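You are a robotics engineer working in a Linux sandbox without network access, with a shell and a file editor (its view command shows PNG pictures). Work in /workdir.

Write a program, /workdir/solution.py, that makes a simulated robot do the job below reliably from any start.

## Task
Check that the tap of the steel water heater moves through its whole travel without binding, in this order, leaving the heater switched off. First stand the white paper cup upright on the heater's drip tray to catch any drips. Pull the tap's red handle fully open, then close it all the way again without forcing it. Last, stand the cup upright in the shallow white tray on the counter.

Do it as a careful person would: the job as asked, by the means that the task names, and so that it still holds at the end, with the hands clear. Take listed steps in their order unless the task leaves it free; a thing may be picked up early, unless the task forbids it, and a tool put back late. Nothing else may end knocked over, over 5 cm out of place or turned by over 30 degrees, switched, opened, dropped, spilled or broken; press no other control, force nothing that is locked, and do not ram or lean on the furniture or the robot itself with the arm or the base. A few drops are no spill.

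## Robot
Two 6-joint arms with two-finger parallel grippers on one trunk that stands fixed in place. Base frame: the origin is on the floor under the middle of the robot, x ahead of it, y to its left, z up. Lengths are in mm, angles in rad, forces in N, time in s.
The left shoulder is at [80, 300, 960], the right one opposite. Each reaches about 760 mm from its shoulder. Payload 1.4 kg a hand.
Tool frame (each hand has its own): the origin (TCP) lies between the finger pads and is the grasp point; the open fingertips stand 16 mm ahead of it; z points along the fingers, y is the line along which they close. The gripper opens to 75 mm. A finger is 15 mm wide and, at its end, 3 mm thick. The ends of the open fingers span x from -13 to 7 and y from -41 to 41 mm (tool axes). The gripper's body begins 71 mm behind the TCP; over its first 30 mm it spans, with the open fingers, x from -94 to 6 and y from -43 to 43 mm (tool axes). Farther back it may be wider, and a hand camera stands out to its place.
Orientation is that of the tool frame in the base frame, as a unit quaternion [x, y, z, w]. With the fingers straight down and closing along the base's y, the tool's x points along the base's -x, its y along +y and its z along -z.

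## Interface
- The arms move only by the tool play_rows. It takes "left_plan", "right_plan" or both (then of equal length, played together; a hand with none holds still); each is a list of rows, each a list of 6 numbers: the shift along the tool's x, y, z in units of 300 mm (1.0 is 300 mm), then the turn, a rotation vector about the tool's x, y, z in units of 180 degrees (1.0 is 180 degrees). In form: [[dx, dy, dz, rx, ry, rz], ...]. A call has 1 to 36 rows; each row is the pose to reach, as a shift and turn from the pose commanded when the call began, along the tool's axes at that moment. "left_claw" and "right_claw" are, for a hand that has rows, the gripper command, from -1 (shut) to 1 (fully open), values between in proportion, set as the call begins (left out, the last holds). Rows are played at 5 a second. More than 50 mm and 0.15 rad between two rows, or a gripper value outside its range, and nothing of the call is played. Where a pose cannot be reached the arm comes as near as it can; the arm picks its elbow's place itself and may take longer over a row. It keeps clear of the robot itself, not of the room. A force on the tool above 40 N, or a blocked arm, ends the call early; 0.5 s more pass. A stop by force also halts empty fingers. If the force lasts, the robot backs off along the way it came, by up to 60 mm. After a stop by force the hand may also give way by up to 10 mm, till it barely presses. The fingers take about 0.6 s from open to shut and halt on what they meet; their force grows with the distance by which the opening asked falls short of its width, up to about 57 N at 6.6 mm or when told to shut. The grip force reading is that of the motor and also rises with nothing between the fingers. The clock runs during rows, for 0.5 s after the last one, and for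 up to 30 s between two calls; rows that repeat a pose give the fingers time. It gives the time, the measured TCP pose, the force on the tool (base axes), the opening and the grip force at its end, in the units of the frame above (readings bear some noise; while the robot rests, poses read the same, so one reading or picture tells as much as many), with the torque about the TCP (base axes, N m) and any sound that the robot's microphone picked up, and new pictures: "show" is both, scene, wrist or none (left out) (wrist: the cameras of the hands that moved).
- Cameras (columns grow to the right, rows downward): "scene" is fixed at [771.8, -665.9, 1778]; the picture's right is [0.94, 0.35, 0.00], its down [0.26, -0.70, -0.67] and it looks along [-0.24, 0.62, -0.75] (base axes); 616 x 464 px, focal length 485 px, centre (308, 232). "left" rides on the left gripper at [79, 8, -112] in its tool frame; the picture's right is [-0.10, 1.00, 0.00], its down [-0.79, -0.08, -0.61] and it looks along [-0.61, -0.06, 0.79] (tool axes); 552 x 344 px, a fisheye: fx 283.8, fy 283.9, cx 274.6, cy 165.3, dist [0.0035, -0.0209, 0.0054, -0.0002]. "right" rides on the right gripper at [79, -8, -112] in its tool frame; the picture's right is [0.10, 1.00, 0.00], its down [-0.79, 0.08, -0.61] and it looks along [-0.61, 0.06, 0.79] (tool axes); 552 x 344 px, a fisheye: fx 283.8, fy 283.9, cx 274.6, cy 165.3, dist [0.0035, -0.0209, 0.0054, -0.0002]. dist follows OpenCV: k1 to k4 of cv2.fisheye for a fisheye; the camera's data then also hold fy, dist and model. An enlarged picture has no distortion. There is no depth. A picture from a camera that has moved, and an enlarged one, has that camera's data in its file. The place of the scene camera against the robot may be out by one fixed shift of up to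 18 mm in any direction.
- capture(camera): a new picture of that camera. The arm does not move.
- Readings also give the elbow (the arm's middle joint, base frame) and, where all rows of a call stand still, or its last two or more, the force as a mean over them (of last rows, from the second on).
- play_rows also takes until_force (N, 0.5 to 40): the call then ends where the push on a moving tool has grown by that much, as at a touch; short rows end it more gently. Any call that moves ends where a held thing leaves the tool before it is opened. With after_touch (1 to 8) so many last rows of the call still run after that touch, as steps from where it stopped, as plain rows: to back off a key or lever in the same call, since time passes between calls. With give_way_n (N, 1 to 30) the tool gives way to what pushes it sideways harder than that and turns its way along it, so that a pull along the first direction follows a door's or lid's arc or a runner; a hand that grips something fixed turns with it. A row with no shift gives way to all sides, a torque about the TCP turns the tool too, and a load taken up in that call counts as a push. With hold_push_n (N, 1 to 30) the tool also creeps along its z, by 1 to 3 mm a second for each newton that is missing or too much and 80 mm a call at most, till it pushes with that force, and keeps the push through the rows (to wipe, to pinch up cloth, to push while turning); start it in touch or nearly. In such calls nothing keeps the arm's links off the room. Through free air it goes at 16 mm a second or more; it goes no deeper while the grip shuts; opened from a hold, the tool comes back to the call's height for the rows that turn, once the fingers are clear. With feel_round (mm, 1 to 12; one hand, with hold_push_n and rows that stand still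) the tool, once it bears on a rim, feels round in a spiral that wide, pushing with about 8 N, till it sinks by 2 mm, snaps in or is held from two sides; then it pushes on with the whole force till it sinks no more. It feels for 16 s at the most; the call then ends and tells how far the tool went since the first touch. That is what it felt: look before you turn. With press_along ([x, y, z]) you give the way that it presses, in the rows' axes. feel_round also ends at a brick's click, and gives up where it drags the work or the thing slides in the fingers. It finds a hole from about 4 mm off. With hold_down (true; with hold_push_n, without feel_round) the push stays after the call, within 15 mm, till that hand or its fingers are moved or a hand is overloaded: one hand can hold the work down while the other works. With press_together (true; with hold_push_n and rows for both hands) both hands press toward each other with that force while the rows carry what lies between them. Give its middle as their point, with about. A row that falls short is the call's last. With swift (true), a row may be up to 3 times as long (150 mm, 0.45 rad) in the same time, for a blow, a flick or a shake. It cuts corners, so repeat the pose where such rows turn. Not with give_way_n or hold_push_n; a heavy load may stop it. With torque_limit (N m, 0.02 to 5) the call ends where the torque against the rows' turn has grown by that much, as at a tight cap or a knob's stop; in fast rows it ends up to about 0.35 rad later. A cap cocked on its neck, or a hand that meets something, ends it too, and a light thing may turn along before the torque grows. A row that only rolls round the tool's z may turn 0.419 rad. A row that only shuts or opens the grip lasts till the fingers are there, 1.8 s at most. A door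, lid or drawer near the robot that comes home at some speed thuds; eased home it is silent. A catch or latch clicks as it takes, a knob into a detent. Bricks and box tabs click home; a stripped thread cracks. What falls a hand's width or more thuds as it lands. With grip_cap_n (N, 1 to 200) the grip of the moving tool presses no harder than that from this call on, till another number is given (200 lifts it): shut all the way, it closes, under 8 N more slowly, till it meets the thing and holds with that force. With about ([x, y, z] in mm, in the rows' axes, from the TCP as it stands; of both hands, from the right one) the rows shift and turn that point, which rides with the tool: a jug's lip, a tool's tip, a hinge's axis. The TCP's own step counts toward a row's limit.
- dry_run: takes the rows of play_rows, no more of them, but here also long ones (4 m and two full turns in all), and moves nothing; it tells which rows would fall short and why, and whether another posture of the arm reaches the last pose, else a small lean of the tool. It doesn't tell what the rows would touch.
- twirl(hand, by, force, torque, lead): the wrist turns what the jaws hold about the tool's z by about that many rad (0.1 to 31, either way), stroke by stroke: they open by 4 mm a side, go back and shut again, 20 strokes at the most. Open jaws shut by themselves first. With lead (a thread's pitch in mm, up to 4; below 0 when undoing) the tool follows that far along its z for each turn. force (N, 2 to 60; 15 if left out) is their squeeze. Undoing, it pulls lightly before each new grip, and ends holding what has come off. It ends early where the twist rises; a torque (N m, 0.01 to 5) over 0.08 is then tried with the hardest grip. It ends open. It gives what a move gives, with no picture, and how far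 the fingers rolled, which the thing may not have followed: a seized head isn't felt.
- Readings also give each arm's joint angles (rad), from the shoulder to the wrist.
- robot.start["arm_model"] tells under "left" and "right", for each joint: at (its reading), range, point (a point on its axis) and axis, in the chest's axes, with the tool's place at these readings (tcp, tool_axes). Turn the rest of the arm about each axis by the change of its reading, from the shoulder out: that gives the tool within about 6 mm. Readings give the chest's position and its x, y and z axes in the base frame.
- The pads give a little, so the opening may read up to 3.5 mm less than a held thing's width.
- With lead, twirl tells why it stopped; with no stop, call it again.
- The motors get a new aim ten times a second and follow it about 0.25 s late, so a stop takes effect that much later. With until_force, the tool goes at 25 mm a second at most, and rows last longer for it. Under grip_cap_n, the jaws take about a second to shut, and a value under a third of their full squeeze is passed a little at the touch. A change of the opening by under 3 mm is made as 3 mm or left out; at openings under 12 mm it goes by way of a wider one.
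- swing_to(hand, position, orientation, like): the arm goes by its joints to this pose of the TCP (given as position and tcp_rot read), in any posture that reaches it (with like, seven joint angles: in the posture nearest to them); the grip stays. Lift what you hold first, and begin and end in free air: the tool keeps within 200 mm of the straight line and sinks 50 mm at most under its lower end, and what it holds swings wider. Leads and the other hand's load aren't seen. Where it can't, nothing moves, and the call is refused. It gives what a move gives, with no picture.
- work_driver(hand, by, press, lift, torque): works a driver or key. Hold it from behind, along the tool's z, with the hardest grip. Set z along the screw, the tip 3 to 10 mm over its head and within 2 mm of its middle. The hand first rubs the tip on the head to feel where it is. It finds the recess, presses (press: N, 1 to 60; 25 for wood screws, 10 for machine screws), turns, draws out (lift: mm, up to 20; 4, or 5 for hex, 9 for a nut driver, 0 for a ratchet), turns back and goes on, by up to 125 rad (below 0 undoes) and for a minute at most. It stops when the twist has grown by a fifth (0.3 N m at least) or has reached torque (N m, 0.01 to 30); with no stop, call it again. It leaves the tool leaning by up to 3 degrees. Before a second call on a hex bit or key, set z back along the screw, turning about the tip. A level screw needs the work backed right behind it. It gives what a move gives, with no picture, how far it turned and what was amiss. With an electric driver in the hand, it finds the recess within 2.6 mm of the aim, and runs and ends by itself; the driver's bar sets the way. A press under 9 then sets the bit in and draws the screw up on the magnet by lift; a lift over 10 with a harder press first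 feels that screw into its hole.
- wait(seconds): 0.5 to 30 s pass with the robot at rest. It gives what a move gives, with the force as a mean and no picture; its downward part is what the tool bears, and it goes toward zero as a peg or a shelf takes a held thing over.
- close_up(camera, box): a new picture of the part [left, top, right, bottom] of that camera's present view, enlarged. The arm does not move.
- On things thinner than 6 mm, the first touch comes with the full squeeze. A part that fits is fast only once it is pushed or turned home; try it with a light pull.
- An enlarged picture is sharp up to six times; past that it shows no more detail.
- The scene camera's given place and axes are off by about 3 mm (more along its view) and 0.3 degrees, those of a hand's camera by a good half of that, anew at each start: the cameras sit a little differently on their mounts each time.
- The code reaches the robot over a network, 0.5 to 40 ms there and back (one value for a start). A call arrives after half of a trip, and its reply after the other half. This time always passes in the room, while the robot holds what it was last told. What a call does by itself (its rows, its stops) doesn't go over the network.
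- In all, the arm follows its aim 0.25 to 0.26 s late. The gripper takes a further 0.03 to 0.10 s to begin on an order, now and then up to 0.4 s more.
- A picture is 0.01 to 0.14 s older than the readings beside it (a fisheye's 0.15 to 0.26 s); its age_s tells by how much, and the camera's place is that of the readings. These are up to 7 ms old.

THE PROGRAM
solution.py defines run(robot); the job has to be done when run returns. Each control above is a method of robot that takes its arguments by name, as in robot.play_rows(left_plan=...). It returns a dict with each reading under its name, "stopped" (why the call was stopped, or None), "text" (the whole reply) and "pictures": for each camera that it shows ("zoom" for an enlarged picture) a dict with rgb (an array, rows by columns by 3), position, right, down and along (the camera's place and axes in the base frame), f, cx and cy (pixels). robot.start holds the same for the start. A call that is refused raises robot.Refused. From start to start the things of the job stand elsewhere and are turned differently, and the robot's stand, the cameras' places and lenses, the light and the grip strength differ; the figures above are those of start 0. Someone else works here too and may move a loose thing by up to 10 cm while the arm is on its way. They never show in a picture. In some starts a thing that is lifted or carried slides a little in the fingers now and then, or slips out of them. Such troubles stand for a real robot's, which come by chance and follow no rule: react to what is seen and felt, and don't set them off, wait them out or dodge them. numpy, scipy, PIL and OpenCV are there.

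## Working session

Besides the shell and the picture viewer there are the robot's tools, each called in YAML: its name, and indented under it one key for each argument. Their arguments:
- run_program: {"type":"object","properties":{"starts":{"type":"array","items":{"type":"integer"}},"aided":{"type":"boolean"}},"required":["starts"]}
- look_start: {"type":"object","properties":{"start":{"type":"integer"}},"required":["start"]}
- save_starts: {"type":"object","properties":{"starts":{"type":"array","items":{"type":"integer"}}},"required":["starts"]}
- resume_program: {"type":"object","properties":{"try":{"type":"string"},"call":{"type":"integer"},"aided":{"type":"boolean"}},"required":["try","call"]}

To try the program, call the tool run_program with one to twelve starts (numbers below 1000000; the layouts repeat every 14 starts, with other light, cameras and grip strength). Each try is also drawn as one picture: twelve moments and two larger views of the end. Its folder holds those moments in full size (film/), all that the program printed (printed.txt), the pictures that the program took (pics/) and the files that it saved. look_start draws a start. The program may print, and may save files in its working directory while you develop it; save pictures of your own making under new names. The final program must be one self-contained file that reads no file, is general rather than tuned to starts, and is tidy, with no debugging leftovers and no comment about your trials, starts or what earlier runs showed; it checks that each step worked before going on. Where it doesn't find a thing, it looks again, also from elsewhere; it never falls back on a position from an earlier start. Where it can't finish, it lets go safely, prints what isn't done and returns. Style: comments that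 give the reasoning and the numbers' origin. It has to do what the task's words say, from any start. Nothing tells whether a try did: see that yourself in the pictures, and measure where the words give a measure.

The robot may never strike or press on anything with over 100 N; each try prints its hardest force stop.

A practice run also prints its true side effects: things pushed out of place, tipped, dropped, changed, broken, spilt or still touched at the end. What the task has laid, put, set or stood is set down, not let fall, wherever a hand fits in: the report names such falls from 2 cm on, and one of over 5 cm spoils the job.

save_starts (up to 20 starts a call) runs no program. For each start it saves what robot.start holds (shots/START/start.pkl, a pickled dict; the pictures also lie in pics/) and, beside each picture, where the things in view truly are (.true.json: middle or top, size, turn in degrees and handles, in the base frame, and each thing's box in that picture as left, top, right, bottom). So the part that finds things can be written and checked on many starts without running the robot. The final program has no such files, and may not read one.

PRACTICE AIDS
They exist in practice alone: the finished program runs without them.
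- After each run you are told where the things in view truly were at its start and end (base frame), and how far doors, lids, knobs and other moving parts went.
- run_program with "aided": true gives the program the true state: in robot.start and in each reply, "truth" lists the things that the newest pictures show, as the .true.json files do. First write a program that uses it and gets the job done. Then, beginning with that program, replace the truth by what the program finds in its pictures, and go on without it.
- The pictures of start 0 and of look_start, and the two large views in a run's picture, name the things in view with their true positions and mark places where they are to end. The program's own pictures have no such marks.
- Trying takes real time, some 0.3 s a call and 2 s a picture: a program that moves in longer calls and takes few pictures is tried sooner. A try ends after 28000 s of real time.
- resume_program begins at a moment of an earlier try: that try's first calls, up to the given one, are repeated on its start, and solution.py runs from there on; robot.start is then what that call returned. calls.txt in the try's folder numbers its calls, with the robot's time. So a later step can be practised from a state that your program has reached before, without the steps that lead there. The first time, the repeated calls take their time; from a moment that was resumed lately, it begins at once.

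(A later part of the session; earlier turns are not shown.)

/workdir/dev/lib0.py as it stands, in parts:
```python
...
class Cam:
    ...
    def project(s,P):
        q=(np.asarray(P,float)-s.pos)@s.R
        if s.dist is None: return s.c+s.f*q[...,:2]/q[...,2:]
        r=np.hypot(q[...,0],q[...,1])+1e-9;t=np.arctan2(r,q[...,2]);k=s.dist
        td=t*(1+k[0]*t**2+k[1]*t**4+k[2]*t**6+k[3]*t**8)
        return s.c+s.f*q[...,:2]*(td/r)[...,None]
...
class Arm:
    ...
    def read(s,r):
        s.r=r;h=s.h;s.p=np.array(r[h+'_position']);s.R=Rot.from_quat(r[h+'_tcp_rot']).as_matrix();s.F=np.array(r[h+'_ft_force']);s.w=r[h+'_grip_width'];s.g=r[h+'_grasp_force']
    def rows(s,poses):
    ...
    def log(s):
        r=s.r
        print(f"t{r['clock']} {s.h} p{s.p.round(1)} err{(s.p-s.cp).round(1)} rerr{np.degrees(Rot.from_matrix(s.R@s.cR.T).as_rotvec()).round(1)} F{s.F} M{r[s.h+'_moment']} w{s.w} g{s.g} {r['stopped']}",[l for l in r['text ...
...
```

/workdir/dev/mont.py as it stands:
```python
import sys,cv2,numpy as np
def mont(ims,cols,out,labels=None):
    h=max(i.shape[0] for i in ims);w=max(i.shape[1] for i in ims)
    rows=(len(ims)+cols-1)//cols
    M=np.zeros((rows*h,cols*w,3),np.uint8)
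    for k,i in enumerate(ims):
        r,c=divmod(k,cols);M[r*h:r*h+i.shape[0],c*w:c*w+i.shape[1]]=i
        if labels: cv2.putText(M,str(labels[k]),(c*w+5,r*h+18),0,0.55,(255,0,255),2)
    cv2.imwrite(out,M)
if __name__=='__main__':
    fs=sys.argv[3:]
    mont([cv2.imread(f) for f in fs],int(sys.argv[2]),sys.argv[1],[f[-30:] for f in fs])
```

run_program:
  starts: [0,4,6,7,8,17]
  aided: true

```text
start 0: the program ran to its end; ended at 35 s after 32 calls; force stops 0; side effects: none; picture: runs/005_start0/film.png
truly, at the start (base frame, mm): paper cup middle [511.0, 311.0, 913.0], turned 160.0 degrees; hot water drip tray top [660.0, 20.0, 884.0], turned -90.0 degrees; hot water tap middle [700.0, 20.0, 1182.0], turned to 0.0 degrees (shut 0.0, open 60.0); tasting tray top [603.0, -277.0, 864.0], turned 30.0 degrees; tasting tray middle [603.0, -277.0, 875.0], turned 30.0 degrees
truly, at the end (base frame, mm): paper cup middle [511.0, 311.0, 913.0], turned 160.0 degrees; hot water drip tray top [660.0, 20.0, 884.0], turned -90.0 degrees; hot water tap middle [700.0, 20.0, 1182.0], turned to 0.0 degrees (shut 0.0, open 60.0); tasting tray top [603.0, -277.0, 864.0], turned 30.0 degrees; tasting tray middle [603.0, -277.0, 875.0], turned 30.0 degrees; soy sauce pump plunger middle [696.0, 540.0, 1064.0], slid to -0.0 (shut 0.0, open 13.0); instant water heater power switch middle [747.0, -65.0, 1210.0], turned to 0.0 degrees (shut 0.0, open 90.0)
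truly, parts that move: hot water tap turns from 0 (shut) to 60 (open) degrees: 0 at the start, 0 to 0 on the way, 0 at the end; soy sauce pump plunger slides from 0 (shut) to 13 (open) mm: -0 at the start, -0 to -0 on the way, -0 at the end; instant water heater power switch turns from 0 (shut) to 90 (open) degrees: 0 at the start, 0 to 0 on the way, 0 at the end

start 4: the program ran to its end; ended at 38 s after 32 calls; force stops 0; side effects: none; picture: runs/005_start4/film.png
truly, at the start (base frame, mm): paper cup middle [794.0, 363.0, 913.0], turned -97.0 degrees; hot water drip tray top [660.0, 20.0, 884.0], turned -90.0 degrees; hot water tap middle [700.0, 20.0, 1182.0], turned to 0.0 degrees (shut 0.0, open 60.0); tasting tray top [768.0, -323.0, 864.0], turned -16.0 degrees; tasting tray middle [768.0, -323.0, 875.0], turned -16.0 degrees; soy sauce pump plunger middle [696.0, 540.0, 1064.0], slid to -0.0 (shut 0.0, open 13.0); sauce cupboard door middle [479.0, -251.0, 471.0], turned to 0.0 degrees (shut 0.0, open 105.0); sauce dish middle [590.0, 700.0, 874.0], turned 180.0 degrees; tasting bowl middle [628.0, 397.0, 515.0], turned -87.0 degrees
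truly, at the end (base frame, mm): paper cup middle [757.0, 275.0, 913.0], turned -96.0 degrees; hot water drip tray top [660.0, 20.0, 884.0], turned -90.0 degrees; hot water tap middle [700.0, 20.0, 1182.0], turned to 0.0 degrees (shut 0.0, open 60.0); tasting tray top [768.0, -323.0, 864.0], turned -16.0 degrees; soy sauce pump plunger middle [696.0, 540.0, 1064.0], slid to -0.0 (shut 0.0, open 13.0); instant water heater power switch middle [747.0, -65.0, 1210.0], turned to 0.0 degrees (shut 0.0, open 90.0); tasting tray middle [768.0, -323.0, 875.0], turned -16.0 degrees
truly, parts that move: hot water tap turns from 0 (shut) to 60 (open) degrees: 0 at the start, 0 to 0 on the way, 0 at the end; soy sauce pump plunger slides from 0 (shut) to 13 (open) mm: -0 at the start, -0 to -0 on the way, -0 at the end; sauce cupboard door turns from 0 (shut) to 105 (open) degrees: 0 at the start, 0 to 0 on the way, 0 at the end; instant water heater power switch turns from 0 (shut) to 90 (open) degrees: 0 at the start, 0 to 0 on the way, 0 at the end; noodle boiler power switch turns from 0 (shut) to 90 (open) degrees: 0 at the start, 0 to 0 on the way, 0 at the end; dial turns from 0 (shut) to 355 (open) degrees: 0 at the start, 0 to 0 on the way, 0 at the end

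start 6: the program ran to its end; ended at 38 s after 32 calls; force stops 0; side effects: none; picture: runs/005_start6/film.png
truly, at the start (base frame, mm): paper cup middle [555.0, 431.0, 913.0], turned 14.0 degrees; hot water drip tray top [660.0, 70.0, 884.0], turned -90.0 degrees; hot water tap middle [700.0, 70.0, 1182.0], turned to 0.0 degrees (shut 0.0, open 60.0); tasting tray top [597.0, -230.0, 864.0], turned -11.0 degrees; tasting tray middle [597.0, -230.0, 875.0], turned -11.0 degrees; sauce dish middle [590.0, 750.0, 874.0], turned 180.0 degrees; noodle boiler power switch middle [487.0, -685.0, 920.0], turned to 0.0 degrees (shut 0.0, open 90.0); sauce cupboard door middle [479.0, -201.0, 471.0], turned to 0.0 degrees (shut 0.0, open 105.0); soy sauce pump plunger middle [696.0, 590.0, 1064.0], slid to -0.0 (shut 0.0, open 13.0)
truly, at the end (base frame, mm): paper cup middle [555.0, 431.0, 913.0], turned 14.0 degrees; hot water drip tray top [660.0, 70.0, 884.0], turned -90.0 degrees; hot water tap middle [700.0, 70.0, 1182.0], turned to 0.0 degrees (shut 0.0, open 60.0); tasting tray top [597.0, -230.0, 864.0], turned -11.0 degrees; tasting tray middle [597.0, -230.0, 875.0], turned -11.0 degrees; soy sauce pump plunger middle [696.0, 590.0, 1064.0], slid to -0.0 (shut 0.0, open 13.0)
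truly, parts that move: hot water tap turns from 0 (shut) to 60 (open) degrees: 0 at the start, 0 to 0 on the way, 0 at the end; noodle boiler power switch turns from 0 (shut) to 90 (open) degrees: 0 at the start, 0 to 0 on the way, 0 at the end; sauce cupboard door turns from 0 (shut) to 105 (open) degrees: 0 at the start, 0 to 0 on the way, 0 at the end; soy sauce pump plunger slides from 0 (shut) to 13 (open) mm: -0 at the start, -0 to -0 on the way, -0 at the end; instant water heater power switch turns from 0 (shut) to 90 (open) degrees: 0 at the start, 0 to 0 on the way, 0 at the end

start 7: the program ran to its end; ended at 37 s after 32 calls; force stops 0; side effects: none; picture: runs/005_start7/film.png
truly, at the start (base frame, mm): paper cup middle [548.0, 358.0, 913.0], turned 168.0 degrees; hot water drip tray top [660.0, 120.0, 884.0], turned -90.0 degrees; hot water tap middle [700.0, 120.0, 1182.0], turned to 0.0 degrees (shut 0.0, open 60.0); tasting tray top [582.0, -242.0, 864.0], turned -37.0 degrees; tasting tray middle [582.0, -242.0, 875.0], turned -37.0 degrees; sauce dish middle [590.0, 800.0, 874.0], turned 180.0 degrees; noodle boiler power switch middle [487.0, -635.0, 920.0], turned to 0.0 degrees (shut 0.0, open 90.0)
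truly, at the end (base frame, mm): paper cup middle [548.0, 358.0, 913.0], turned 168.0 degrees; hot water drip tray top [660.0, 120.0, 884.0], turned -90.0 degrees; hot water tap middle [700.0, 120.0, 1182.0], turned to 0.0 degrees (shut 0.0, open 60.0); tasting tray top [582.0, -242.0, 864.0], turned -37.0 degrees; tasting tray middle [582.0, -242.0, 875.0], turned -37.0 degrees; noodle boiler power switch middle [487.0, -635.0, 920.0], turned to 0.0 degrees (shut 0.0, open 90.0); instant water heater power switch middle [747.0, 35.0, 1210.0], turned to 0.0 degrees (shut 0.0, open 90.0)
truly, parts that move: hot water tap turns from 0 (shut) to 60 (open) degrees: 0 at the start, 0 to 0 on the way, 0 at the end; noodle boiler power switch turns from 0 (shut) to 90 (open) degrees: 0 at the start, 0 to 0 on the way, 0 at the end; instant water heater power switch turns from 0 (shut) to 90 (open) degrees: 0 at the start, 0 to 0 on the way, 0 at the end; soy sauce pump plunger slides from 0 (shut) to 13 (open) mm: -0 at the start, -0 to -0 on the way, -0 at the end

start 8: the program ran to its end; ended at 38 s after 32 calls; force stops 0; side effects: none; picture: runs/005_start8/film.png
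truly, at the start (base frame, mm): paper cup middle [778.0, 360.0, 913.0], turned -147.0 degrees; hot water drip tray top [710.0, 120.0, 884.0], turned -90.0 degrees; hot water tap middle [750.0, 120.0, 1182.0], turned to 0.0 degrees (shut 0.0, open 60.0); tasting tray top [642.0, -258.0, 864.0], turned 167.0 degrees; tasting tray middle [642.0, -258.0, 875.0], turned 167.0 degrees; noodle boiler power switch middle [537.0, -635.0, 920.0], turned to 0.0 degrees (shut 0.0, open 90.0)
truly, at the end (base frame, mm): paper cup middle [778.0, 360.0, 913.0], turned -147.0 degrees; hot water drip tray top [710.0, 120.0, 884.0], turned -90.0 degrees; hot water tap middle [750.0, 120.0, 1182.0], turned to 0.0 degrees (shut 0.0, open 60.0); tasting tray top [642.0, -258.0, 864.0], turned 167.0 degrees; noodle boiler power switch middle [537.0, -635.0, 920.0], turned to 0.0 degrees (shut 0.0, open 90.0); tasting tray middle [642.0, -258.0, 875.0], turned 167.0 degrees
truly, parts that move: hot water tap turns from 0 (shut) to 60 (open) degrees: 0 at the start, 0 to 0 on the way, 0 at the end; noodle boiler power switch turns from 0 (shut) to 90 (open) degrees: 0 at the start, 0 to 0 on the way, 0 at the end; instant water heater power switch turns from 0 (shut) to 90 (open) degrees: 0 at the start, 0 to 0 on the way, 0 at the end; soy sauce pump plunger slides from 0 (shut) to 13 (open) mm: -0 at the start, -0 to -0 on the way, -0 at the end; dial turns from 0 (shut) to 355 (open) degrees: 0 at the start, 0 to 0 on the way, 0 at the end

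start 17: the program ran to its end; ended at 37 s after 32 calls; force stops 0; side effects: none; picture: runs/005_start17/film.png
truly, at the start (base frame, mm): paper cup middle [694.0, 245.0, 913.0], turned -99.0 degrees; hot water drip tray top [660.0, 70.0, 884.0], turned -90.0 degrees; hot water tap middle [700.0, 70.0, 1182.0], turned to 0.0 degrees (shut 0.0, open 60.0); tasting tray top [615.0, -333.0, 864.0], turned 20.0 degrees; tasting tray middle [615.0, -333.0, 875.0], turned 20.0 degrees; noodle boiler power switch middle [487.0, -685.0, 920.0], turned to 0.0 degrees (shut 0.0, open 90.0); sauce cupboard door middle [479.0, -201.0, 471.0], turned to 0.0 degrees (shut 0.0, open 105.0); tasting bowl middle [629.0, 244.0, 515.0], turned -88.0 degrees
truly, at the end (base frame, mm): paper cup middle [694.0, 245.0, 913.0], turned -99.0 degrees; hot water drip tray top [660.0, 70.0, 884.0], turned -90.0 degrees; hot water tap middle [700.0, 70.0, 1182.0], turned to 0.0 degrees (shut 0.0, open 60.0); tasting tray top [615.0, -333.0, 864.0], turned 20.0 degrees; tasting tray middle [615.0, -333.0, 875.0], turned 20.0 degrees; soy sauce pump plunger middle [696.0, 590.0, 1064.0], slid to -0.0 (shut 0.0, open 13.0)
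truly, parts that move: hot water tap turns from 0 (shut) to 60 (open) degrees: 0 at the start, 0 to 0 on the way, 0 at the end; noodle boiler power switch turns from 0 (shut) to 90 (open) degrees: 0 at the start, 0 to 0 on the way, 0 at the end; sauce cupboard door turns from 0 (shut) to 105 (open) degrees: 0 at the start, 0 to 0 on the way, 0 at the end; soy sauce pump plunger slides from 0 (shut) to 13 (open) mm: -0 at the start, -0 to -0 on the way, -0 at the end; instant water heater power switch turns from 0 (shut) to 90 (open) degrees: 0 at the start, 0 to 0 on the way, 0 at the end; dial turns from 0 (shut) to 355 (open) degrees: 0 at the start, 0 to 0 on the way, 0 at the end
```

```bash
cd /workdir; mkdir -p src; cat > src/10_geom.py <<'E'
from collections import namedtuple

import cv2
import numpy as np
from scipy.spatial.transform import Rotation

# ----------------------------------------------------------------------------
# Poses: 4 x 4 matrices in mm, alone or stacked along leading axes
# ----------------------------------------------------------------------------

X, Y, Z = np.eye(3)
DEG = np.pi / 180


def unit(v):
    return v / (np.linalg.norm(v, axis=-1, keepdims=True) + 1e-12)


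def pose(place=(0, 0, 0), turn=(0, 0, 0)):
    """The pose at a place, turned by a rotation vector."""
    place, turn = np.broadcast_arrays(np.asarray(place, float), np.asarray(turn, float))
    out = np.tile(np.eye(4), place.shape[:-1] + (1, 1))
    axes = Rotation.from_rotvec(np.array(turn).reshape(-1, 3)).as_matrix()
    out[..., :3, :3] = axes.reshape(place.shape + (3,))
    out[..., :3, 3] = place
    return out


def inverse(T):
    return np.linalg.inv(T)


def place_of(T):
    return T[..., :3, 3]


def turn_of(T):
    return Rotation.from_matrix(T[..., :3, :3]).as_rotvec()


def apply(T, points):
    """Points (..., n, 3) given in the frame T, in the frame that T is given in."""
    return np.asarray(points, float) @ np.swapaxes(T[..., :3, :3], -1, -2) + T[..., None, :3, 3]


def shifted(T, by):
    return pose(by) @ T


def grid(*axes):
    """Every combination of the values on the axes, one to a row."""
    return np.stack(np.meshgrid(*axes, indexing="ij"), -1).reshape(-1, len(axes)).astype(float)


def ring(angles):
    return np.stack([np.cos(angles), np.sin(angles), np.zeros_like(angles)], -1)
E
cat > dev/meas.py <<'E'
import pickle,sys
exec(open('/workdir/src/10_geom.py').read())
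from lib0 import Cam
from mont import mont
def load(s): return pickle.load(open(f'/workdir/runs/005_start{s}/data.pkl','rb'))
def tr(D,n): return [t for t in D['truth'] if t['name']==n][0]
E
cd dev; python3 -c "
from meas import *
ims=[]
for s,k in((17,'z_heater'),(8,'z_tap'),(0,'z_drip'),(17,'left_drip_z'),(0,'z_tray'),(0,'z_cup')):
    D=load(s);p=D[k]['pictures']['zoom'];ims.append(p['rgb'][...,::-1].copy())
mont(ims,3,'../pics/m1.png')
"
```

```text
(no output)
```

View /workdir/pics/m1.png

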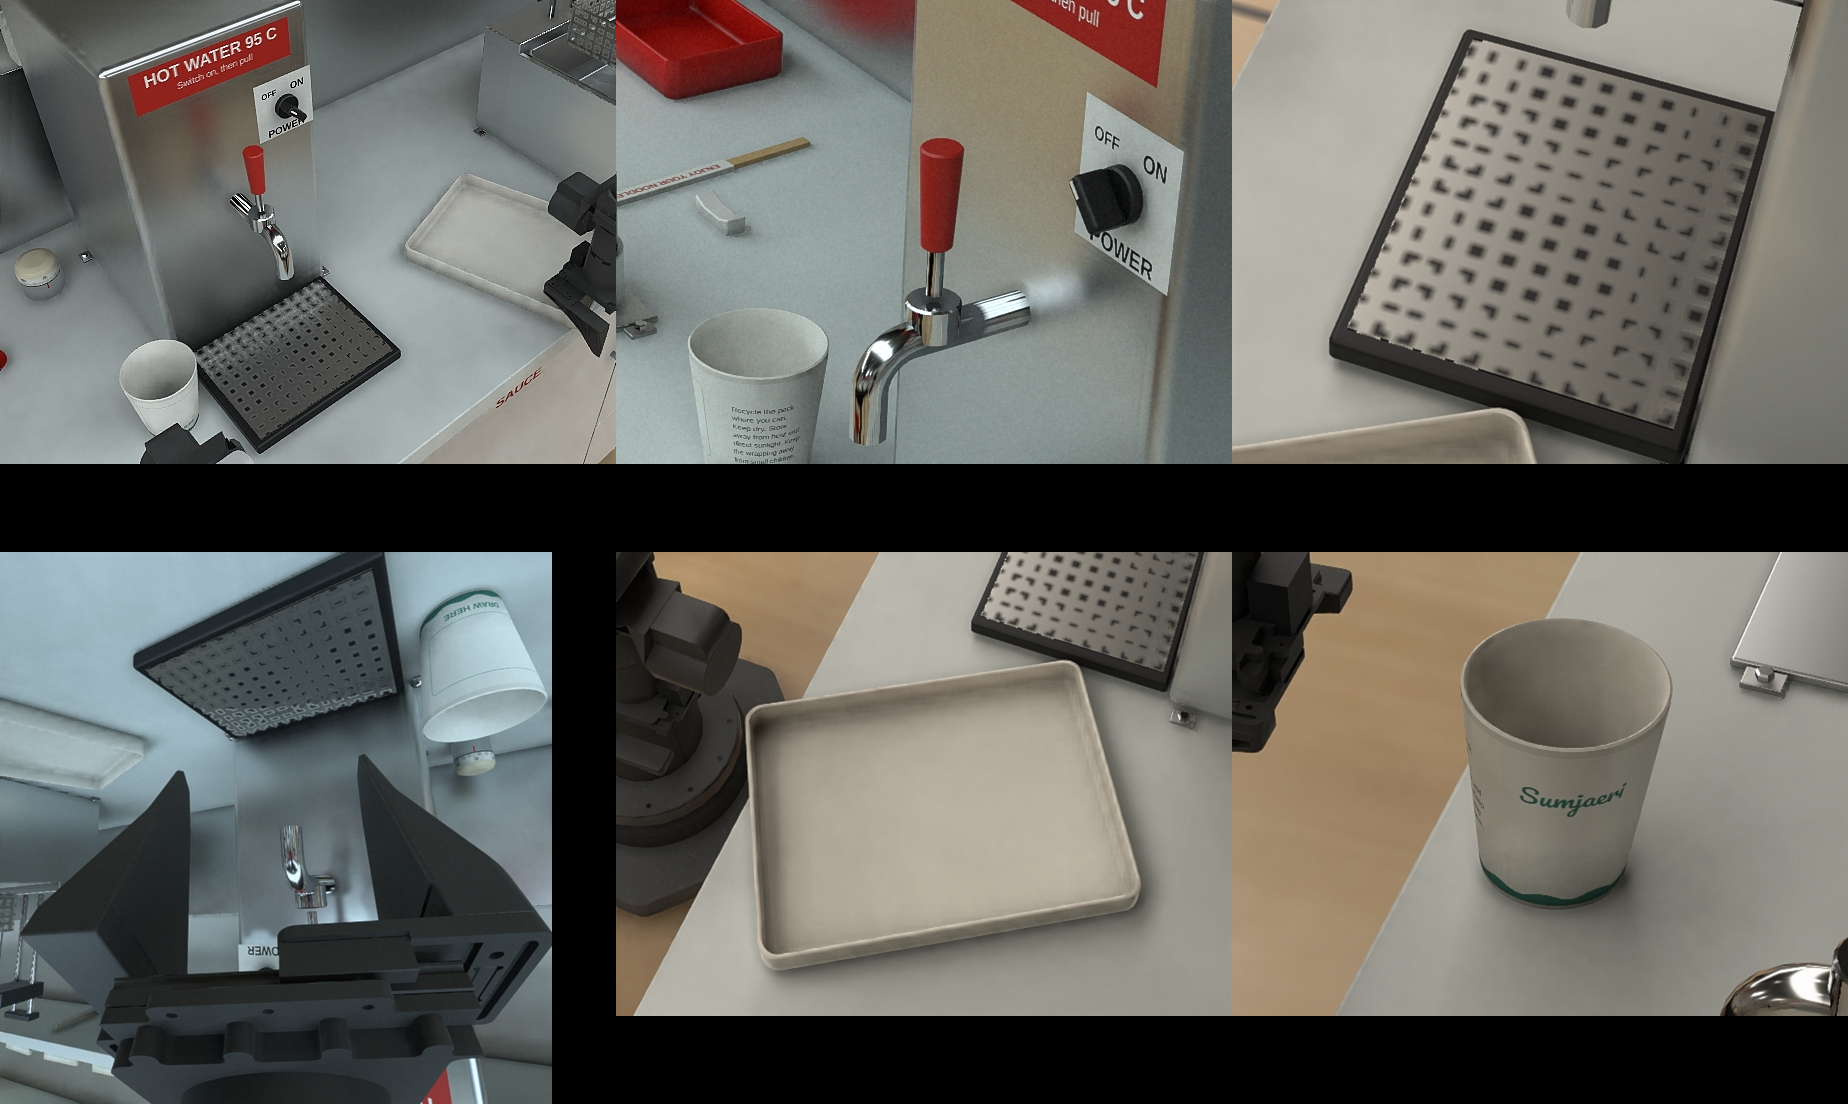

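```bash
cd /workdir/dev; cat > m1.py <<'E'
from meas import *
from scipy.optimize import least_squares
np.set_printoptions(precision=1,suppress=True)
def back(c,uv,ax,val,sh=0):
    d=c.R@np.r_[(np.array(uv)-c.c)/c.f,1];o=c.pos+sh;return o+d*(val-o[ax])/d[ax]
D=load(17);c=Cam(D['z_heater']['pictures']['zoom']);O=np.array(tr(D,'hot water tap')['pivot'])-[0,0,262];c.pos-=O
D=load(8);c8=Cam(D['z_tap']['pictures']['zoom']);O=np.array(tr(D,'hot water tap')['pivot'])-[0,0,262];c8.pos-=O
D=load(0);c0=Cam(D['z_drip']['pictures']['zoom']);O=np.array(tr(D,'hot water tap')['pivot'])-[0,0,262];c0.pos-=O
def res(v):
    s,s8,s0=v[:3],v[3:6],v[6:9];fx,lw,l0,l1,pw,p0,p1,h0,h1,sx,sz,dx,dy=v[9:]
    P=[[fx,lw,l1],[fx,-lw,l1],[fx,-lw,l0],[fx,lw,l0],[fx,-85+pw,p1],[fx,-85-pw,p1],[fx,-85-pw,p0],[fx,-85+pw,p0],[0,0,h1],[0,0,h0],[sx,0,sz],[-40+dx,dy,24],[-40+dx,-dy,24],[-40-dx,-dy,24],[-40-dx,dy,24]];P=np.array(P)
    a=c.project(P-s)-[(127,79),(289,17),(291,55),(137,116),(253,85),(310,64),(313,121),(261,143),(253,151),(258,190),(286,275),(199,351),(322,282),(392,350),(263,438)]
    b=c8.project(P[[2,4,5,6,7,8,9,10]]-s8)+[616,0]-[(1157,87),(1088,92),(1183,153),(1167,295),(1074,227),(942,148),(936,246),(868,438)]
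    d=c0.project(P[[11,12,13,14]]-s0)+[1232,0]-[(1769,116),(1676,430),(1347,327),(1473,38)]
    return np.r_[a.ravel(),b.ravel(),d.ravel(),v[:9]/10]
r=least_squares(res,[0]*9+[60,100,400,450,40,310,390,300,360,-50,200,75,85]);print(r.x[:9]);print(dict(zip('fx,lw,l0,l1,pw,p0,p1,h0,h1,sx,sz,dx,dy'.split(','),r.x[9:].round(1).tolist())));print(r.fun)
s=r.x[:3];s8=r.x[3:6];s0=r.x[6:9];fx=r.x[9]
print('heater corner',back(c,(100,72),0,fx,s),back(c,(302,3),0,fx,s),'counter edge',back(c,(450,420),2,0,s),back(c,(560,335),2,0,s),'rear foot',back(c,(86,256),2,0,s))
print('hub',back(c8,(934-616,298),1,0,s8),'spout front',back(c8,(851-616,400),1,0,s8),'pipe',back(c8,(1026-616,305),1,0,s8))
print('drip outer top',[back(c0,(u-1232,v),2,20,s0) for u,v in((1467,29),(1330,332),(1776,111))],'foot',[back(c0,(u-1232,v),2,0,s0) for u,v in((1331,354),(1680,464))])
E
python3 m1.py
```

```text
[-13.3   3.2  -7.5 -16.    2.6   0.  -13.5  11.8 -27.4]
{'fx': 60.8, 'lw': 101.1, 'l0': 413.8, 'l1': 461.2, 'pw': 41.4, 'p0': 307.3, 'p1': 388.8, 'h0': 293.3, 'h1': 352.6, 'sx': -40.4, 'sz': 180.3, 'dx': 85.5, 'dy': 107.3}
[ 1.1 -0.7 -0.6  0.5  0.4 -1.6  0.4  0.1  0.3  3.1 -0.4  0.4  0.2 -2.4
 -0.9  0.2  0.9 -0.2  1.1  0.3 -0.  -0.5 -3.4  3.  -2.7 -1.1  0.9 -0.3
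  1.6 -0.7  0.7  0.6 -1.7  0.1  0.5 -1.5  0.3 -1.8  0.1  2.8 -0.4  0.
  0.3 -0.1 -0.1  0.2 -1.2  1.3  0.3 -0.3  0.5  0.1  0.3 -1.1 -1.3  0.3
 -0.8 -1.6  0.3  0.  -1.3  1.2 -2.7]
heater corner [ 60.8 127.6 479.3] [  60.8 -121.4  472.9] counter edge [-247.8 -101.6    0. ] [-248.3 -324.1    0. ] rear foot [350.8 135.7   0. ]
hub [  0.4   0.  260.4] spout front [-52.9   0.  209.5] pipe [ 65.3   0.  238.1]
drip outer top [array([-131.6,  115.6,   20. ]), array([-133.7, -110.7,   20. ]), array([ 48.7, 117. ,  20. ])] foot [array([-132.9, -110.4,    0. ]), array([  51.5, -110.2,    0. ])]
```

```bash
cd /workdir; cat > src/20_models.py <<'E'


# ----------------------------------------------------------------------------
# The things, as the edges that they show to an eye
#
# The bench frame has its origin on the counter under the tap's pivot, x into
# the heater, y to the left and z up.  All sizes are the things' own, in mm.
# ----------------------------------------------------------------------------

COUNTER_HEIGHT = 860.0                  # over the floor; the fit corrects it
HEATER_FRONT, HEATER_BACK, HEATER_HALF = 60.0, 360.0, 125.0
LABEL = (-100.0, 100.0, 415.0, 461.0)   # y and z range on the heater's front
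SWITCH_PLATE = (-125.0, -45.0, 310.0, 390.0)
DRIP_FRAME = (-130.0, 50.0, -110.0, 110.0)  # x and y range of the black frame
DRIP_FRAME_TOP, DRIP_TOP = 20.0, 24.0
SPOUT = np.array([-40.0, 0.0, 180.0])   # its mouth, over the drip tray's middle
PIVOT = np.array([0.0, 0.0, 262.0])
HANDLE = (33.0, 9.0, 93.0, 12.0)        # height over the pivot and radius, both ends
CUP_HEIGHT, CUP_RIM, CUP_FOOT = 105.0, 44.5, 34.0
TRAY_HALF, TRAY_RIM, TRAY_FLOOR = (150.0, 110.0), 30.0, 4.0

# How the inner side of an edge differs from the outer one.
ANY, DARK, RED = range(3)

Edges = namedtuple("Edges", "points tangents shown kind")


def edges(eye, points, tangents, outward, shown=True, kind=ANY):
    """Edge points whose tangents all keep the outside on one side in the picture."""
    side = np.sign((np.cross(tangents, points - eye[..., None, :]) * outward).sum(-1))
    return Edges(np.broadcast_to(points, side.shape + (3,)), tangents * side[..., None],
                 np.broadcast_to(shown, side.shape), np.full(side.shape[-1], kind))


def joined(*parts):
    points, tangents, shown, kind = zip(*parts)
    return Edges(np.concatenate(points, -2), np.concatenate(tangents, -2),
                 np.concatenate(shown, -1), np.concatenate(kind))


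def spaced(count, margin=0.06):
    """Fractions along an edge that leave out its rounded ends."""
    return np.linspace(margin, 1 - margin, count)[:, None]


def line_edges(eye, a, b, outward, count, shown=True, kind=ANY):
    a, b = np.array(a, float), np.array(b, float)
    return edges(eye, a + (b - a) * spaced(count), unit(b - a), outward, shown, kind)


def rectangle(u0, u1, v0, v1):
    """The four sides of a rectangle: both ends and the outward direction."""
    return [((u0, v0), (u0, v1), (-1, 0)), ((u1, v0), (u1, v1), (1, 0)),
            ((u0, v0), (u1, v0), (0, -1)), ((u0, v1), (u1, v1), (0, 1))]


def sign_edges(eye, span, count, kind):
    """A rectangle on the heater's front; seen more than 84 degrees askew it is lost."""
    shown = unit(eye - [HEATER_FRONT, 0, span[2]])[..., :1] > 0.1
    return joined(*(line_edges(eye, (HEATER_FRONT, *a), (HEATER_FRONT, *b), (0, *out),
                               count, shown, kind) for a, b, out in rectangle(*span)))


def cone_edges(eye, z0, r0, z1, r1, count, kind, hollow):
    """The outline of a cone's frustum round z; a hollow one also shows its whole mouth."""
    slope = (r1 - r0) / (z1 - z0)
    bearing = np.arctan2(eye[..., 1:2], eye[..., :1])
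    # The wall faces the eye within this angle of the eye's bearing.
    facing = np.arccos(np.clip((r0 + slope * (eye[..., 2:] - z0))
                               / np.hypot(eye[..., :1], eye[..., 1:2]), -1, 1))
    around = np.linspace(-np.pi, np.pi, 4 * count, endpoint=False)
    out, along = ring(bearing + around), ring(bearing + around + np.pi / 2)
    wall_seen = np.abs(around) < facing
    top_seen, foot_seen = eye[..., 2:] > z1, eye[..., 2:] < z0
    meet = np.logical_or if hollow else np.logical_xor
    parts = [edges(eye, out * r0 + Z * z0, along, out + Z * np.where(foot_seen, 0, -1e3)[..., None],
                   meet(wall_seen, foot_seen), kind),
             edges(eye, out * r1 + Z * z1, along, out + Z * np.where(top_seen, 0, 1e3)[..., None],
                   meet(wall_seen, top_seen), kind)]
    for sign in (-1, 1):
        out = ring(bearing + sign * facing)
        rise = out * (r1 - r0) + Z * (z1 - z0)
        parts.append(edges(eye, out * r0 + Z * z0 + rise * spaced(2 * count), unit(rise), out,
                           np.sin(facing) > 0.1, kind))
    return joined(*parts)


def cup_model(eye, count):
    """The cup, with the origin in the middle of its mouth and z out of it."""
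    return cone_edges(eye, -CUP_HEIGHT, CUP_FOOT, 0, CUP_RIM, count, ANY, hollow=True)


def handle_model(eye, count):
    """The red handle, with the origin in its pivot and z along it."""
    return cone_edges(eye, *HANDLE, (count + 1) // 2, RED, hollow=False)


def clear_of_heater(eye, points):
    """Whether the line of sight passes the plane of the heater's front beside or over it."""
    sight = eye[..., None, :] - points
    hit = points + sight * (HEATER_FRONT - points[..., :1]) / np.maximum(sight[..., :1], 1e-6)
    return (np.abs(hit[..., 1]) > HEATER_HALF) | (np.abs(hit[..., 2]) > LABEL[3] + 20)


def heater_model(eye, count):
    """The heater's fixed marks in the bench frame: drip tray, red label, switch plate."""
    parts = [sign_edges(eye, LABEL, count, RED), sign_edges(eye, SWITCH_PLATE, count // 2, ANY)]
    for a, b, out in rectangle(*DRIP_FRAME):
        # A side that faces the eye meets the counter; of the others the top edge shows.
        faces = ((eye[..., :2] - a) @ out)[..., None] > 0
        if out != (1, 0):  # the back is mirrored in the steel and has no contrast
            for z, shown in ((1.0, faces), (DRIP_FRAME_TOP, ~faces)):
                parts.append(line_edges(eye, (*a, z), (*b, z), (*out, 0), 2 * count, shown, DARK))
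    whole = joined(*parts)
    return whole._replace(shown=whole.shown & clear_of_heater(eye, whole.points))


def handle_pose(angle):
    """The handle in the bench frame; opening tips it away from the heater."""
    return pose(PIVOT, -Y * np.asarray(angle)[..., None])


def heater_with_handle(angle):
    """The heater's marks together with the handle at a known angle."""
    T = handle_pose(angle)

    def model(eye, count):
        handle = handle_model((eye - PIVOT) @ T[:3, :3], count)
        return joined(heater_model(eye, count), handle._replace(
            points=apply(T, handle.points), tangents=handle.tangents @ T[:3, :3].T))
    return model


def tray_model(eye, count):
    """The white tray, with the origin under its middle."""
    parts = []
    for a, b, out in rectangle(-TRAY_HALF[0], TRAY_HALF[0], -TRAY_HALF[1], TRAY_HALF[1]):
        parts.append(line_edges(eye, (*a, TRAY_RIM - 1), (*b, TRAY_RIM - 1), (*out, 0), 2 * count))
    return joined(*parts)
E
cat > src/30_vision.py <<'E'


# ----------------------------------------------------------------------------
# Pictures, and fitting a thing's edges to one
# ----------------------------------------------------------------------------

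Fit = namedtuple("Fit", "pose score")


class Picture:
    """A picture with its camera; `frame` takes the camera's given pose to the frame in use."""

    def __init__(self, data, frame=np.eye(4)):
        self.rgb = np.asarray(data["rgb"])
        self.size = np.array(self.rgb.shape[1::-1])
        axes = Rotation.from_matrix(np.column_stack([data["right"], data["down"], data["along"]]))
        self.pose = frame @ pose(data["position"], axes.as_rotvec())
        self.focal = np.array([data["f"], data.get("fy", data["f"])])
        self.centre = np.array([data["cx"], data["cy"]]) - 0.5
        self.fisheye = data["dist"] if data.get("model") == "fisheye" else None
        self.free = np.zeros(self.rgb.shape[:2], np.uint8)
        self.free[3:-3, 3:-3] = 1
        self.gradients = {}

    def project(self, points):
        local = (points - place_of(self.pose)) @ self.pose[:3, :3]
        if self.fisheye is None:
            return self.centre + self.focal * local[..., :2] / np.maximum(local[..., 2:], 1.0)
        off_axis = np.hypot(local[..., :1], local[..., 1:2]) + 1e-9
        angle = np.arctan2(off_axis, local[..., 2:])
        bent = angle * np.polyval([*self.fisheye[::-1], 1], np.minimum(angle, 1.5) ** 2)
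        return self.centre + self.focal * local[..., :2] * bent / off_axis

    def hide(self, corners, margin=3):
        """Leave out what lies behind the convex body with these corners."""
        hull = cv2.convexHull(np.clip(self.project(corners), -9e3, 9e3).astype(np.int32))
        cv2.fillConvexPoly(self.free, hull, 0)
        cv2.polylines(self.free, [hull], True, 0, 2 * margin + 1)

    def channels(self):
        """Log brightness, redness and yellowness: their steps don't depend on the exposure."""
        red, green, blue = np.moveaxis(np.log(self.rgb.astype(np.float32) + 20), -1, 0)
        return np.dstack([(red + 2 * green + blue) / 4, red - green, (red + green) / 2 - blue])

    @staticmethod
    def sample(image, pixels):
        flat = pixels.reshape(-1, pixels.shape[-2], 2).astype(np.float32)
        values = cv2.remap(image, flat, None, cv2.INTER_LINEAR)
        return values.reshape(pixels.shape[:-1] + image.shape[2:])

    def steps(self, pixels, normals, kind, blur):
        """The step across an edge at each pixel, and how surely (0 to 1) it is that edge."""
        if blur not in self.gradients:
            smooth = cv2.GaussianBlur(self.channels(), (0, 0), blur)
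            # Scaled so that a sharp step gives about its own height.
            self.gradients[blur] = [cv2.Sobel(smooth, -1, *order, scale=0.31 * np.hypot(blur, 0.8))
                                    for order in ((1, 0), (0, 1))]
        du, dv = (self.sample(g, pixels) for g in self.gradients[blur])
        across = du * normals[..., :1] + dv * normals[..., 1:]
        along = du * normals[..., 1:] - dv * normals[..., :1]
        step = np.choose(kind, [np.linalg.norm(across, axis=-1), across[..., 0], -across[..., 1]])
        stray = np.choose(kind, [np.linalg.norm(along, axis=-1), along[..., 0], along[..., 1]])
        step = np.maximum(step, 0)
        # White on grey may differ by only 3 %; black and red stand out far more.
        faint = np.choose(kind, [0.03, 0.15, 0.08])
        return step, step ** 2 / (step ** 2 + 8 * stray ** 2 + faint ** 2)

    def outline(self, model, T, count):
        """A model's edges at pose T with their pixels, outward normals and visibility."""
        eye = apply(inverse(T), place_of(self.pose)[None])[..., 0, :]
        seen = model(eye, count)
        pixels = self.project(apply(T, seen.points))
        along = unit(self.project(apply(T, seen.points + 0.1 * seen.tangents)) - pixels)
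        normals = (along[..., ::-1] * [1, -1]).astype(np.float32)
        return seen, pixels, normals, seen.shown & (self.sample(self.free, pixels) > 0)

    def score(self, model, T, count, blur, needed):
        """The share of the visible edges that is there; `needed` of all count as visible."""
        seen, pixels, normals, visible = self.outline(model, T, count)
        sure = self.steps(pixels, normals, seen.kind, blur)[1]
        return (sure * visible).sum(-1) / np.maximum(visible.sum(-1), needed * seen.shown.sum(-1))

    def nearest_edges(self, pixels, normals, kind, reach):
        """How far along its normal each point finds its edge, and how surely."""
        blur = 1.0 if reach < 10 else 2.0
        offsets = np.arange(-reach - blur, reach + blur + 0.1, blur)
        tries = pixels[:, None] + normals[:, None] * offsets[:, None]
        step, sure = self.steps(tries, normals[:, None], kind[:, None], blur)
        before, here, after = step[:, :-2], step[:, 1:-1], step[:, 2:]
        sure = sure[:, 1:-1] * (here >= before) * (here > after)
        best = (np.arange(len(pixels)),
                np.argmax(sure * np.exp(-0.5 * (offsets[1:-1] / reach) ** 2), axis=1))
        peak = 0.5 * (after - before)[best] / np.maximum((2 * here - before - after)[best], 1e-6)
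        return offsets[1:-1][best[1]] + blur * np.clip(peak, -1, 1), sure[best]

    def refine(self, model, start, spread, needed):
        """Pull a model onto the edges near it.  `spread` is how far it is expected to
        lie from `start`: three shifts and three turns in the model's own axes."""
        spread = np.asarray(spread, float)
        change = np.zeros(6)  # in units of the spread
        nudges = np.vstack([np.zeros(6), 1e-3 * np.eye(6)])
        for reach in (20, 14, 10, 7, 5, 3, 2, 2):
            moves = (change + nudges) * spread
            poses = start @ pose(moves[:, :3], moves[:, 3:])
            seen, pixels, normals, visible = self.outline(model, poses[0], 12)
            gap, sure = self.nearest_edges(pixels, normals, seen.kind, reach)
            slopes = ((self.project(apply(poses[1:], seen.points)) - pixels) * normals).sum(-1).T * 1e3
            step = np.zeros(6)
            for _ in range(4):  # reweighting lets stray edges count for little
                weight = visible * sure / (1 + ((gap - slopes @ step) / (0.3 * reach)) ** 2) ** 2
                weighted = slopes.T * weight / reach
                step = np.linalg.solve(weighted @ slopes + np.eye(6), weighted @ gap - change)
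            change += step
        found = visible * sure * np.exp(-0.5 * ((gap - slopes @ step) / 1.5) ** 2)
        move = change * spread
        return Fit(start @ pose(move[:3], move[3:]),
                   found.sum() / max(visible.sum(), needed * seen.shown.sum(), 1))

    def find(self, model, candidates, spread, blur=2.0, needed=0.6, tries=12):
        """The best fit that begins at one of the candidate poses."""
        rough = np.concatenate([self.score(model, candidates[i:i + 2000], 4, blur, needed)
                                for i in range(0, len(candidates), 2000)])
        fits = []
        while len(fits) < tries and rough.max() >= 0:
            start = candidates[np.argmax(rough)]
            fits.append(self.refine(model, start, spread, needed))
            # Candidates within 12 mm and 8 degrees would end in the same fit.
            apart = np.abs(candidates - start)
            rough[(place_of(apart).max(-1) < 12) & (apart[:, :3, :3].max((1, 2)) < 0.14)] = -1
        return max(fits, key=lambda fit: fit.score)
E
cat > dev/v.py <<'E'
import pickle,sys,glob,time,json
for f in sorted(glob.glob('/workdir/src/*.py')): exec(compile(open(f).read(),f,'exec'))
from mont import mont
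np.set_printoptions(precision=1,suppress=True,linewidth=200)
def load(s): return pickle.load(open(f'/workdir/runs/005_start{s}/data.pkl','rb'))
def tr(T,n): return [t for t in T if t['name']==n][0]
def shot(s): return pickle.load(open(f'/workdir/shots/{s}/start.pkl','rb')),json.load(open(f'/workdir/shots/{s}/pics/000_scene.true.json'))['things']
def draw(pic,*items,im=None):
    if im is None:
        im=pic.rgb[...,::-1].copy();im[pic.free==0]=im[pic.free==0]*0.7+np.array([60,0,0])
    for model,T in items:
        seen,px,n,vis=pic.outline(model,T,10)
        for p,q in zip(px[vis],n[vis]): cv2.line(im,tuple((p*16).astype(int)),tuple(((p+q*3)*16).astype(int)),(0,255,0),1,cv2.LINE_AA,4)
    return im
E
cd dev; cat > t1.py <<'E'
from v import *
ims=[]
for s in [0,1,2,3,4,5,6,7,8,9,10,12,13,14,15,16,17,18,19]:
    S,T=shot(s);pic=Picture(S['scene']);O=np.array(tr(T,'hot water tap')['pivot'])-PIVOT
    t=time.time()
    g=grid(np.arange(500,950,8),np.arange(-400,400,8),[860],np.arange(-30,31,10)*DEG)
    f=pic.find(heater_with_handle(0),pose(g[:,:3],g[:,3:]*Z),[20,20,12,.005,.005,.1])
    t1=time.time();pic.pose=inverse(f.pose)@pic.pose
    g=grid(np.arange(-260,300,5),np.arange(-600,700,5),[105])
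    c=pic.find(cup_model,pose(g),[20,20,1,.005,.005,0]);t2=time.time()
    g=grid(np.arange(-220,250,10),np.arange(-600,600,10),[0],np.arange(0,180,6)*DEG)
    y=pic.find(tray_model,pose(g[:,:3],g[:,3:]*Z),[20,20,1,.003,.003,.1]);t3=time.time()
    print(s,'heater %.2f'%f.score,place_of(f.pose)-O,turn_of(f.pose)/DEG,'cup %.2f'%c.score,(place_of(c.pose)+O-tr(T,'paper cup')['centre'])[:2],'tray %.2f'%y.score,(place_of(y.pose)+O-tr(T,'tasting tray')['top'])[:2],np.diff([t,t1,t2,t3]))
    ims.append(draw(pic,(heater_with_handle(0),np.eye(4)),(cup_model,c.pose),(tray_model,y.pose)))
mont([ims[i] for i in (0,1,4,8,14,16)],3,'../pics/m1.png')
E
python3 t1.py
```

```text
Traceback (most recent call last):
  File "/workdir/dev/t1.py", line 4, in <module>
    S,T=shot(s);pic=Picture(S['scene']);O=np.array(tr(T,'hot water tap')['pivot'])-PIVOT
                            ~^^^^^^^^^
KeyError: 'scene'
```

```bash
cd /workdir/dev; sed -i "s/S\['scene'\]/S['pictures']['scene']/" t1.py; python3 t1.py
```

```text
0 heater 0.59 [ 6.9 -3.2 10.2] [-0.   0.1 -0.1] cup 0.73 [0.4 1.6] tray 0.71 [21.1 -8.3] [1.6 0.6 1.7]
1 heater 0.75 [-0.1 -2.4 11.9] [-0.  -0.   0.1] cup 0.64 [-0.4  4.3] tray 0.71 [5.7 8.4] [1.3 0.5 1.8]
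2 heater 0.66 [10.5 24.3 -3.6] [ 0.1  0.  -0.4] cup 0.66 [-6.4 -9.3] tray 0.52 [ 90.1 370.9] [1.2 0.4 1.6]
3 heater 0.55 [16.5  4.9  4.5] [ 0.1  0.1 -0.1] cup 0.49 [ 29.7 358. ] tray 0.54 [ 93.  391.1] [1.1 0.4 1.6]
4 heater 0.66 [ -1.9 -14.7   5. ] [-0.  -0.1 -0.1] cup 0.44 [-275.2  252.2] tray 0.69 [1.5 2.7] [1.3 0.5 1.7]
5 heater 0.62 [-1.2  5.6 -2.1] [0. 0. 0.] cup 0.66 [-3.8 -6. ] tray 0.73 [-1.  -8.6] [1.2 0.5 1.8]
6 heater 0.57 [ 11.7 -11.3   1.6] [-0.1  0.1  0.2] cup 0.55 [-4.1  4.2] tray 0.60 [102.7 311.1] [1.4 0.5 1.6]
7 heater 0.62 [-5.8  4.7 13.8] [ 0.1  0.1 -0. ] cup 0.62 [ 0.3 -9.3] tray 0.72 [ 25.9 357.2] [1.3 0.5 1.8]
8 heater 0.60 [16.   1.8  0.9] [ 0.1  0.1 -0.4] cup 0.61 [ -2.9 -10.2] tray 0.54 [110.4 366.8] [1.3 0.5 1.7]
9 heater 0.55 [ 2.2 15.2 -0.2] [-0.1 -0.1  1.8] cup 0.57 [ 7.8 15.5] tray 0.66 [-10.7   0.7] [1.3 0.5 1.8]
10 heater 0.64 [ 0.6 -2.5  2.6] [-0.1 -0.1  1.8] cup 0.68 [7.  1.2] tray 0.62 [-12.2   5.6] [1.3 0.5 1.7]
12 heater 0.61 [ 4.1  5.7 -0.9] [ 0.1 -0.1 -2. ] cup 0.71 [-14.8  -3.8] tray 0.68 [ 4.  19.2] [1.2 0.5 1.6]
13 heater 0.60 [-0.7 14.6 -3. ] [0.1 0.  0. ] cup 0.63 [-4.7 -3. ] tray 0.75 [ 0.5 -7.2] [1.3 0.5 1.7]
14 heater 0.63 [ 11.2 -12.5   1.7] [ 0.  -0.  -0.2] cup 0.70 [-3.8 -6.2] tray 0.61 [ -1.3 -24.3] [1.2 0.5 1.8]
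15 heater 0.58 [ 8.8 15.5  8.8] [ 0.1 -0.   0.1] cup 0.65 [ 0.8 -7.8] tray 0.64 [-85.1 335.1] [1.3 0.5 1.7]
16 heater 0.60 [17.2  7.2 -1.3] [-0.  -0.1  1. ] cup 0.60 [0.2 3.2] tray 0.56 [-26.1 401.8] [1.3 0.5 1.6]
17 heater 0.56 [18.6 -5.2 -0.4] [-0.   0.  -0.1] cup 0.59 [-2.4  3.4] tray 0.58 [ 89.1 406.2] [1.3 0.5 1.8]
18 heater 0.53 [ 1.8 -6.5  3.8] [ 0.1  0.1 -0.3] cup 0.68 [ -7.9 -13.5] tray 0.60 [-2.1 -6. ] [1.3 0.5 1.7]
19 heater 0.73 [-23.7 -13.1  12.7] [-0.  -0.1  0.4] cup 0.73 [1.1 4.4] tray 0.70 [-29.  368.4] [1.3 0.5 1.7]
```

```bash
cd /workdir/dev; cat > t2.py <<'E'
from v import *
def handpic(D,key):
    h=key.split('_')[0];r=D[key];pic=Picture(D[key+'_z']['pictures']['zoom'])
    T=pose(r[h+'_position'],Rotation.from_quat(r[h+'_tcp_rot']).as_rotvec());w=r[h+'_grip_width']/2
    for s in(-1,1):
        pic.hide(apply(T,[[8,s*(w-1),17],[8,s*(w+4),17],[-8,s*(w-1),17],[-8,s*(w+4),17],[8,s*(w-1),-70],[8,s*(w+22),-70],[-94,s*(w-1),-60],[-94,s*(w+22),-60]]))
    pic.hide(apply(T,grid([7,-94],[-45,45],[-68,-100])))
    return pic,T
out=[];ims=[]
if __name__=='__main__':
  for s in [0,4,6,7,8,17]:
    D=load(s);O=np.array(tr(D['truth'],'hot water tap')['pivot'])-PIVOT
    for k in('z_heater','z_tap'):
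        pic=Picture(D[k]['pictures']['zoom']);r=np.arange(-24,25,4)
        f=pic.find(heater_with_handle(0),pose(O+grid(r,r,r)),[20,20,20,.005,.005,.02],needed=.3)
        out.append(('h',pic,f.pose,[20,20,20,.005,.005,.005]))
    for k in('left_drip','left_low','left_tapfar','left_tapnear','right_drip','right_tapfar'):
        pic,T=handpic(D,k);a=np.arange(-9,9.1,.75)*DEG
        g=grid([0],[0],[-25,0,25],a,a,[-4*DEG,0,4*DEG])
        f=pic.find(heater_with_handle(0),pic.pose@pose(g[:,:3],g[:,3:])@inverse(pic.pose)@pose(O),[20,20,20,.06,.06,.06],blur=3,needed=.3,tries=25)
        Tt=pose(O)@inverse(f.pose)@T
        print(s,k,'%.2f'%f.score,'dp',place_of(Tt)-place_of(T),'tool rot',turn_of(inverse(T)@Tt)/DEG)
        if f.score>.45: out.append(('h',pic,f.pose,[20,20,20,.1,.1,.1]))
        if s in(8,): ims.append(draw(pic,(heater_with_handle(0),f.pose)))
  for o in out:o[1].gradients={}
  pickle.dump(out,open('fits.pkl','wb'));mont(ims,3,'../pics/m1.png')
E
python3 t2.py
```

```text
0 left_drip 0.94 dp [  6.9 -11.9  -8.7] tool rot [-1.2 -3.  -1.4]
0 left_low 0.68 dp [-11.9   2.2   6.1] tool rot [-0.2 -2.9 -1.3]
0 left_tapfar 0.90 dp [-17.5   6.6  -7.6] tool rot [ 0.7 -8.8 -0.8]
0 left_tapnear 0.88 dp [-20.6   8.7   2.8] tool rot [ 1.9 -7.8 -3.1]
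0 right_drip 0.92 dp [  6.   -1.9 -22.5] tool rot [-1.6  2.9 -1.5]
0 right_tapfar 0.87 dp [-13.7  -9.9 -26.4] tool rot [-0.3  1.  -1.4]
4 left_drip 0.96 dp [  9.9  -4.1 -29.7] tool rot [ 1.   4.9 -3.3]
4 left_low 0.90 dp [ 11.9  -5.3 -28.9] tool rot [ 1.3  5.1 -2.8]
4 left_tapfar 0.86 dp [ -4.2   5.8 -34.1] tool rot [ 2.1  2.9 -3. ]
4 left_tapnear 0.75 dp [ 10.8  -0.4 -23. ] tool rot [ 1.8  8.1 -0.9]
4 right_drip 0.94 dp [  9.3   9.7 -19.6] tool rot [ 1.8  1.3 -1.7]
4 right_tapfar 0.87 dp [ -9.8  -4.4 -20. ] tool rot [ 0.2 -1.7 -1.3]
6 left_drip 0.96 dp [  6.9  -9.3 -12. ] tool rot [-0.6 -1.7 -0.1]
6 left_low 0.72 dp [17.1 -6.1 -2.5] tool rot [-0.3 -1.4  0.2]
6 left_tapfar 0.90 dp [-18.4   4.2 -12.7] tool rot [ 0.3 -6.9  0.1]
6 left_tapnear 0.82 dp [-15.9   3.6  -0.4] tool rot [ 0.5 -4.6 -0.4]
6 right_drip 0.94 dp [ 6.8 13.2 -9.5] tool rot [-0.9 -2.4 -1.5]
6 right_tapfar 0.87 dp [-18.4  -4.1  -8.4] tool rot [-1.6 -7.9 -1.5]
7 left_drip 0.93 dp [  9.4  -7.1 -11.5] tool rot [-0.7 -2.1 -0.6]
7 left_low 0.68 dp [-9.2  0.3 -3.5] tool rot [ 0.1 -2.4 -1.5]
7 left_tapfar 0.88 dp [-18.9   5.8 -12.1] tool rot [ 0.5 -7.6 -0.4]
7 left_tapnear 0.93 dp [-16.    3.8   3.5] tool rot [-0.4 -4.6 -0.9]
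7 right_drip 0.94 dp [  6.3  13.8 -19.8] tool rot [0.4 0.2 0.6]
7 right_tapfar 0.82 dp [-13.1  -9.3 -17.5] tool rot [-1.6 -3.  -0.6]
8 left_drip 0.94 dp [  5.4  -9.8 -10. ] tool rot [ 1.  -2.8  1.4]
8 left_low 0.68 dp [-12.8  -3.5  -2. ] tool rot [ 1.6 -3.1  1. ]
8 left_tapfar 0.86 dp [-25.2  -0.1 -11.6] tool rot [ 1.6 -8.5  1.5]
8 left_tapnear 0.91 dp [-20.6   0.9   2.6] tool rot [ 1.2 -6.1  2. ]
8 right_drip 0.94 dp [  8.3   9.9 -23.1] tool rot [ 0.6  2.1 -2.8]
8 right_tapfar 0.82 dp [-12.7  -7.6 -24.2] tool rot [ 0.5 -2.4 -3.1]
17 left_drip 0.95 dp [ 12.9 -12.2 -12.3] tool rot [ 0.4 -1.7  0.6]
17 left_low 0.67 dp [ 9.1 -8.2  6.6] tool rot [-2.7 -2.5  1.5]
17 left_tapfar 0.89 dp [-14.3   1.2  -7.8] tool rot [ 1.  -7.1  0.8]
17 left_tapnear 0.94 dp [-12.6   1.7   6. ] tool rot [ 0.1 -4.8  0.8]
17 right_drip 0.82 dp [  9.2  12.5 -13.4] tool rot [ 0.2 -1.6  0. ]
17 right_tapfar 0.84 dp [-15.7  -5.6 -11.3] tool rot [-1.  -6.6  0. ]
```

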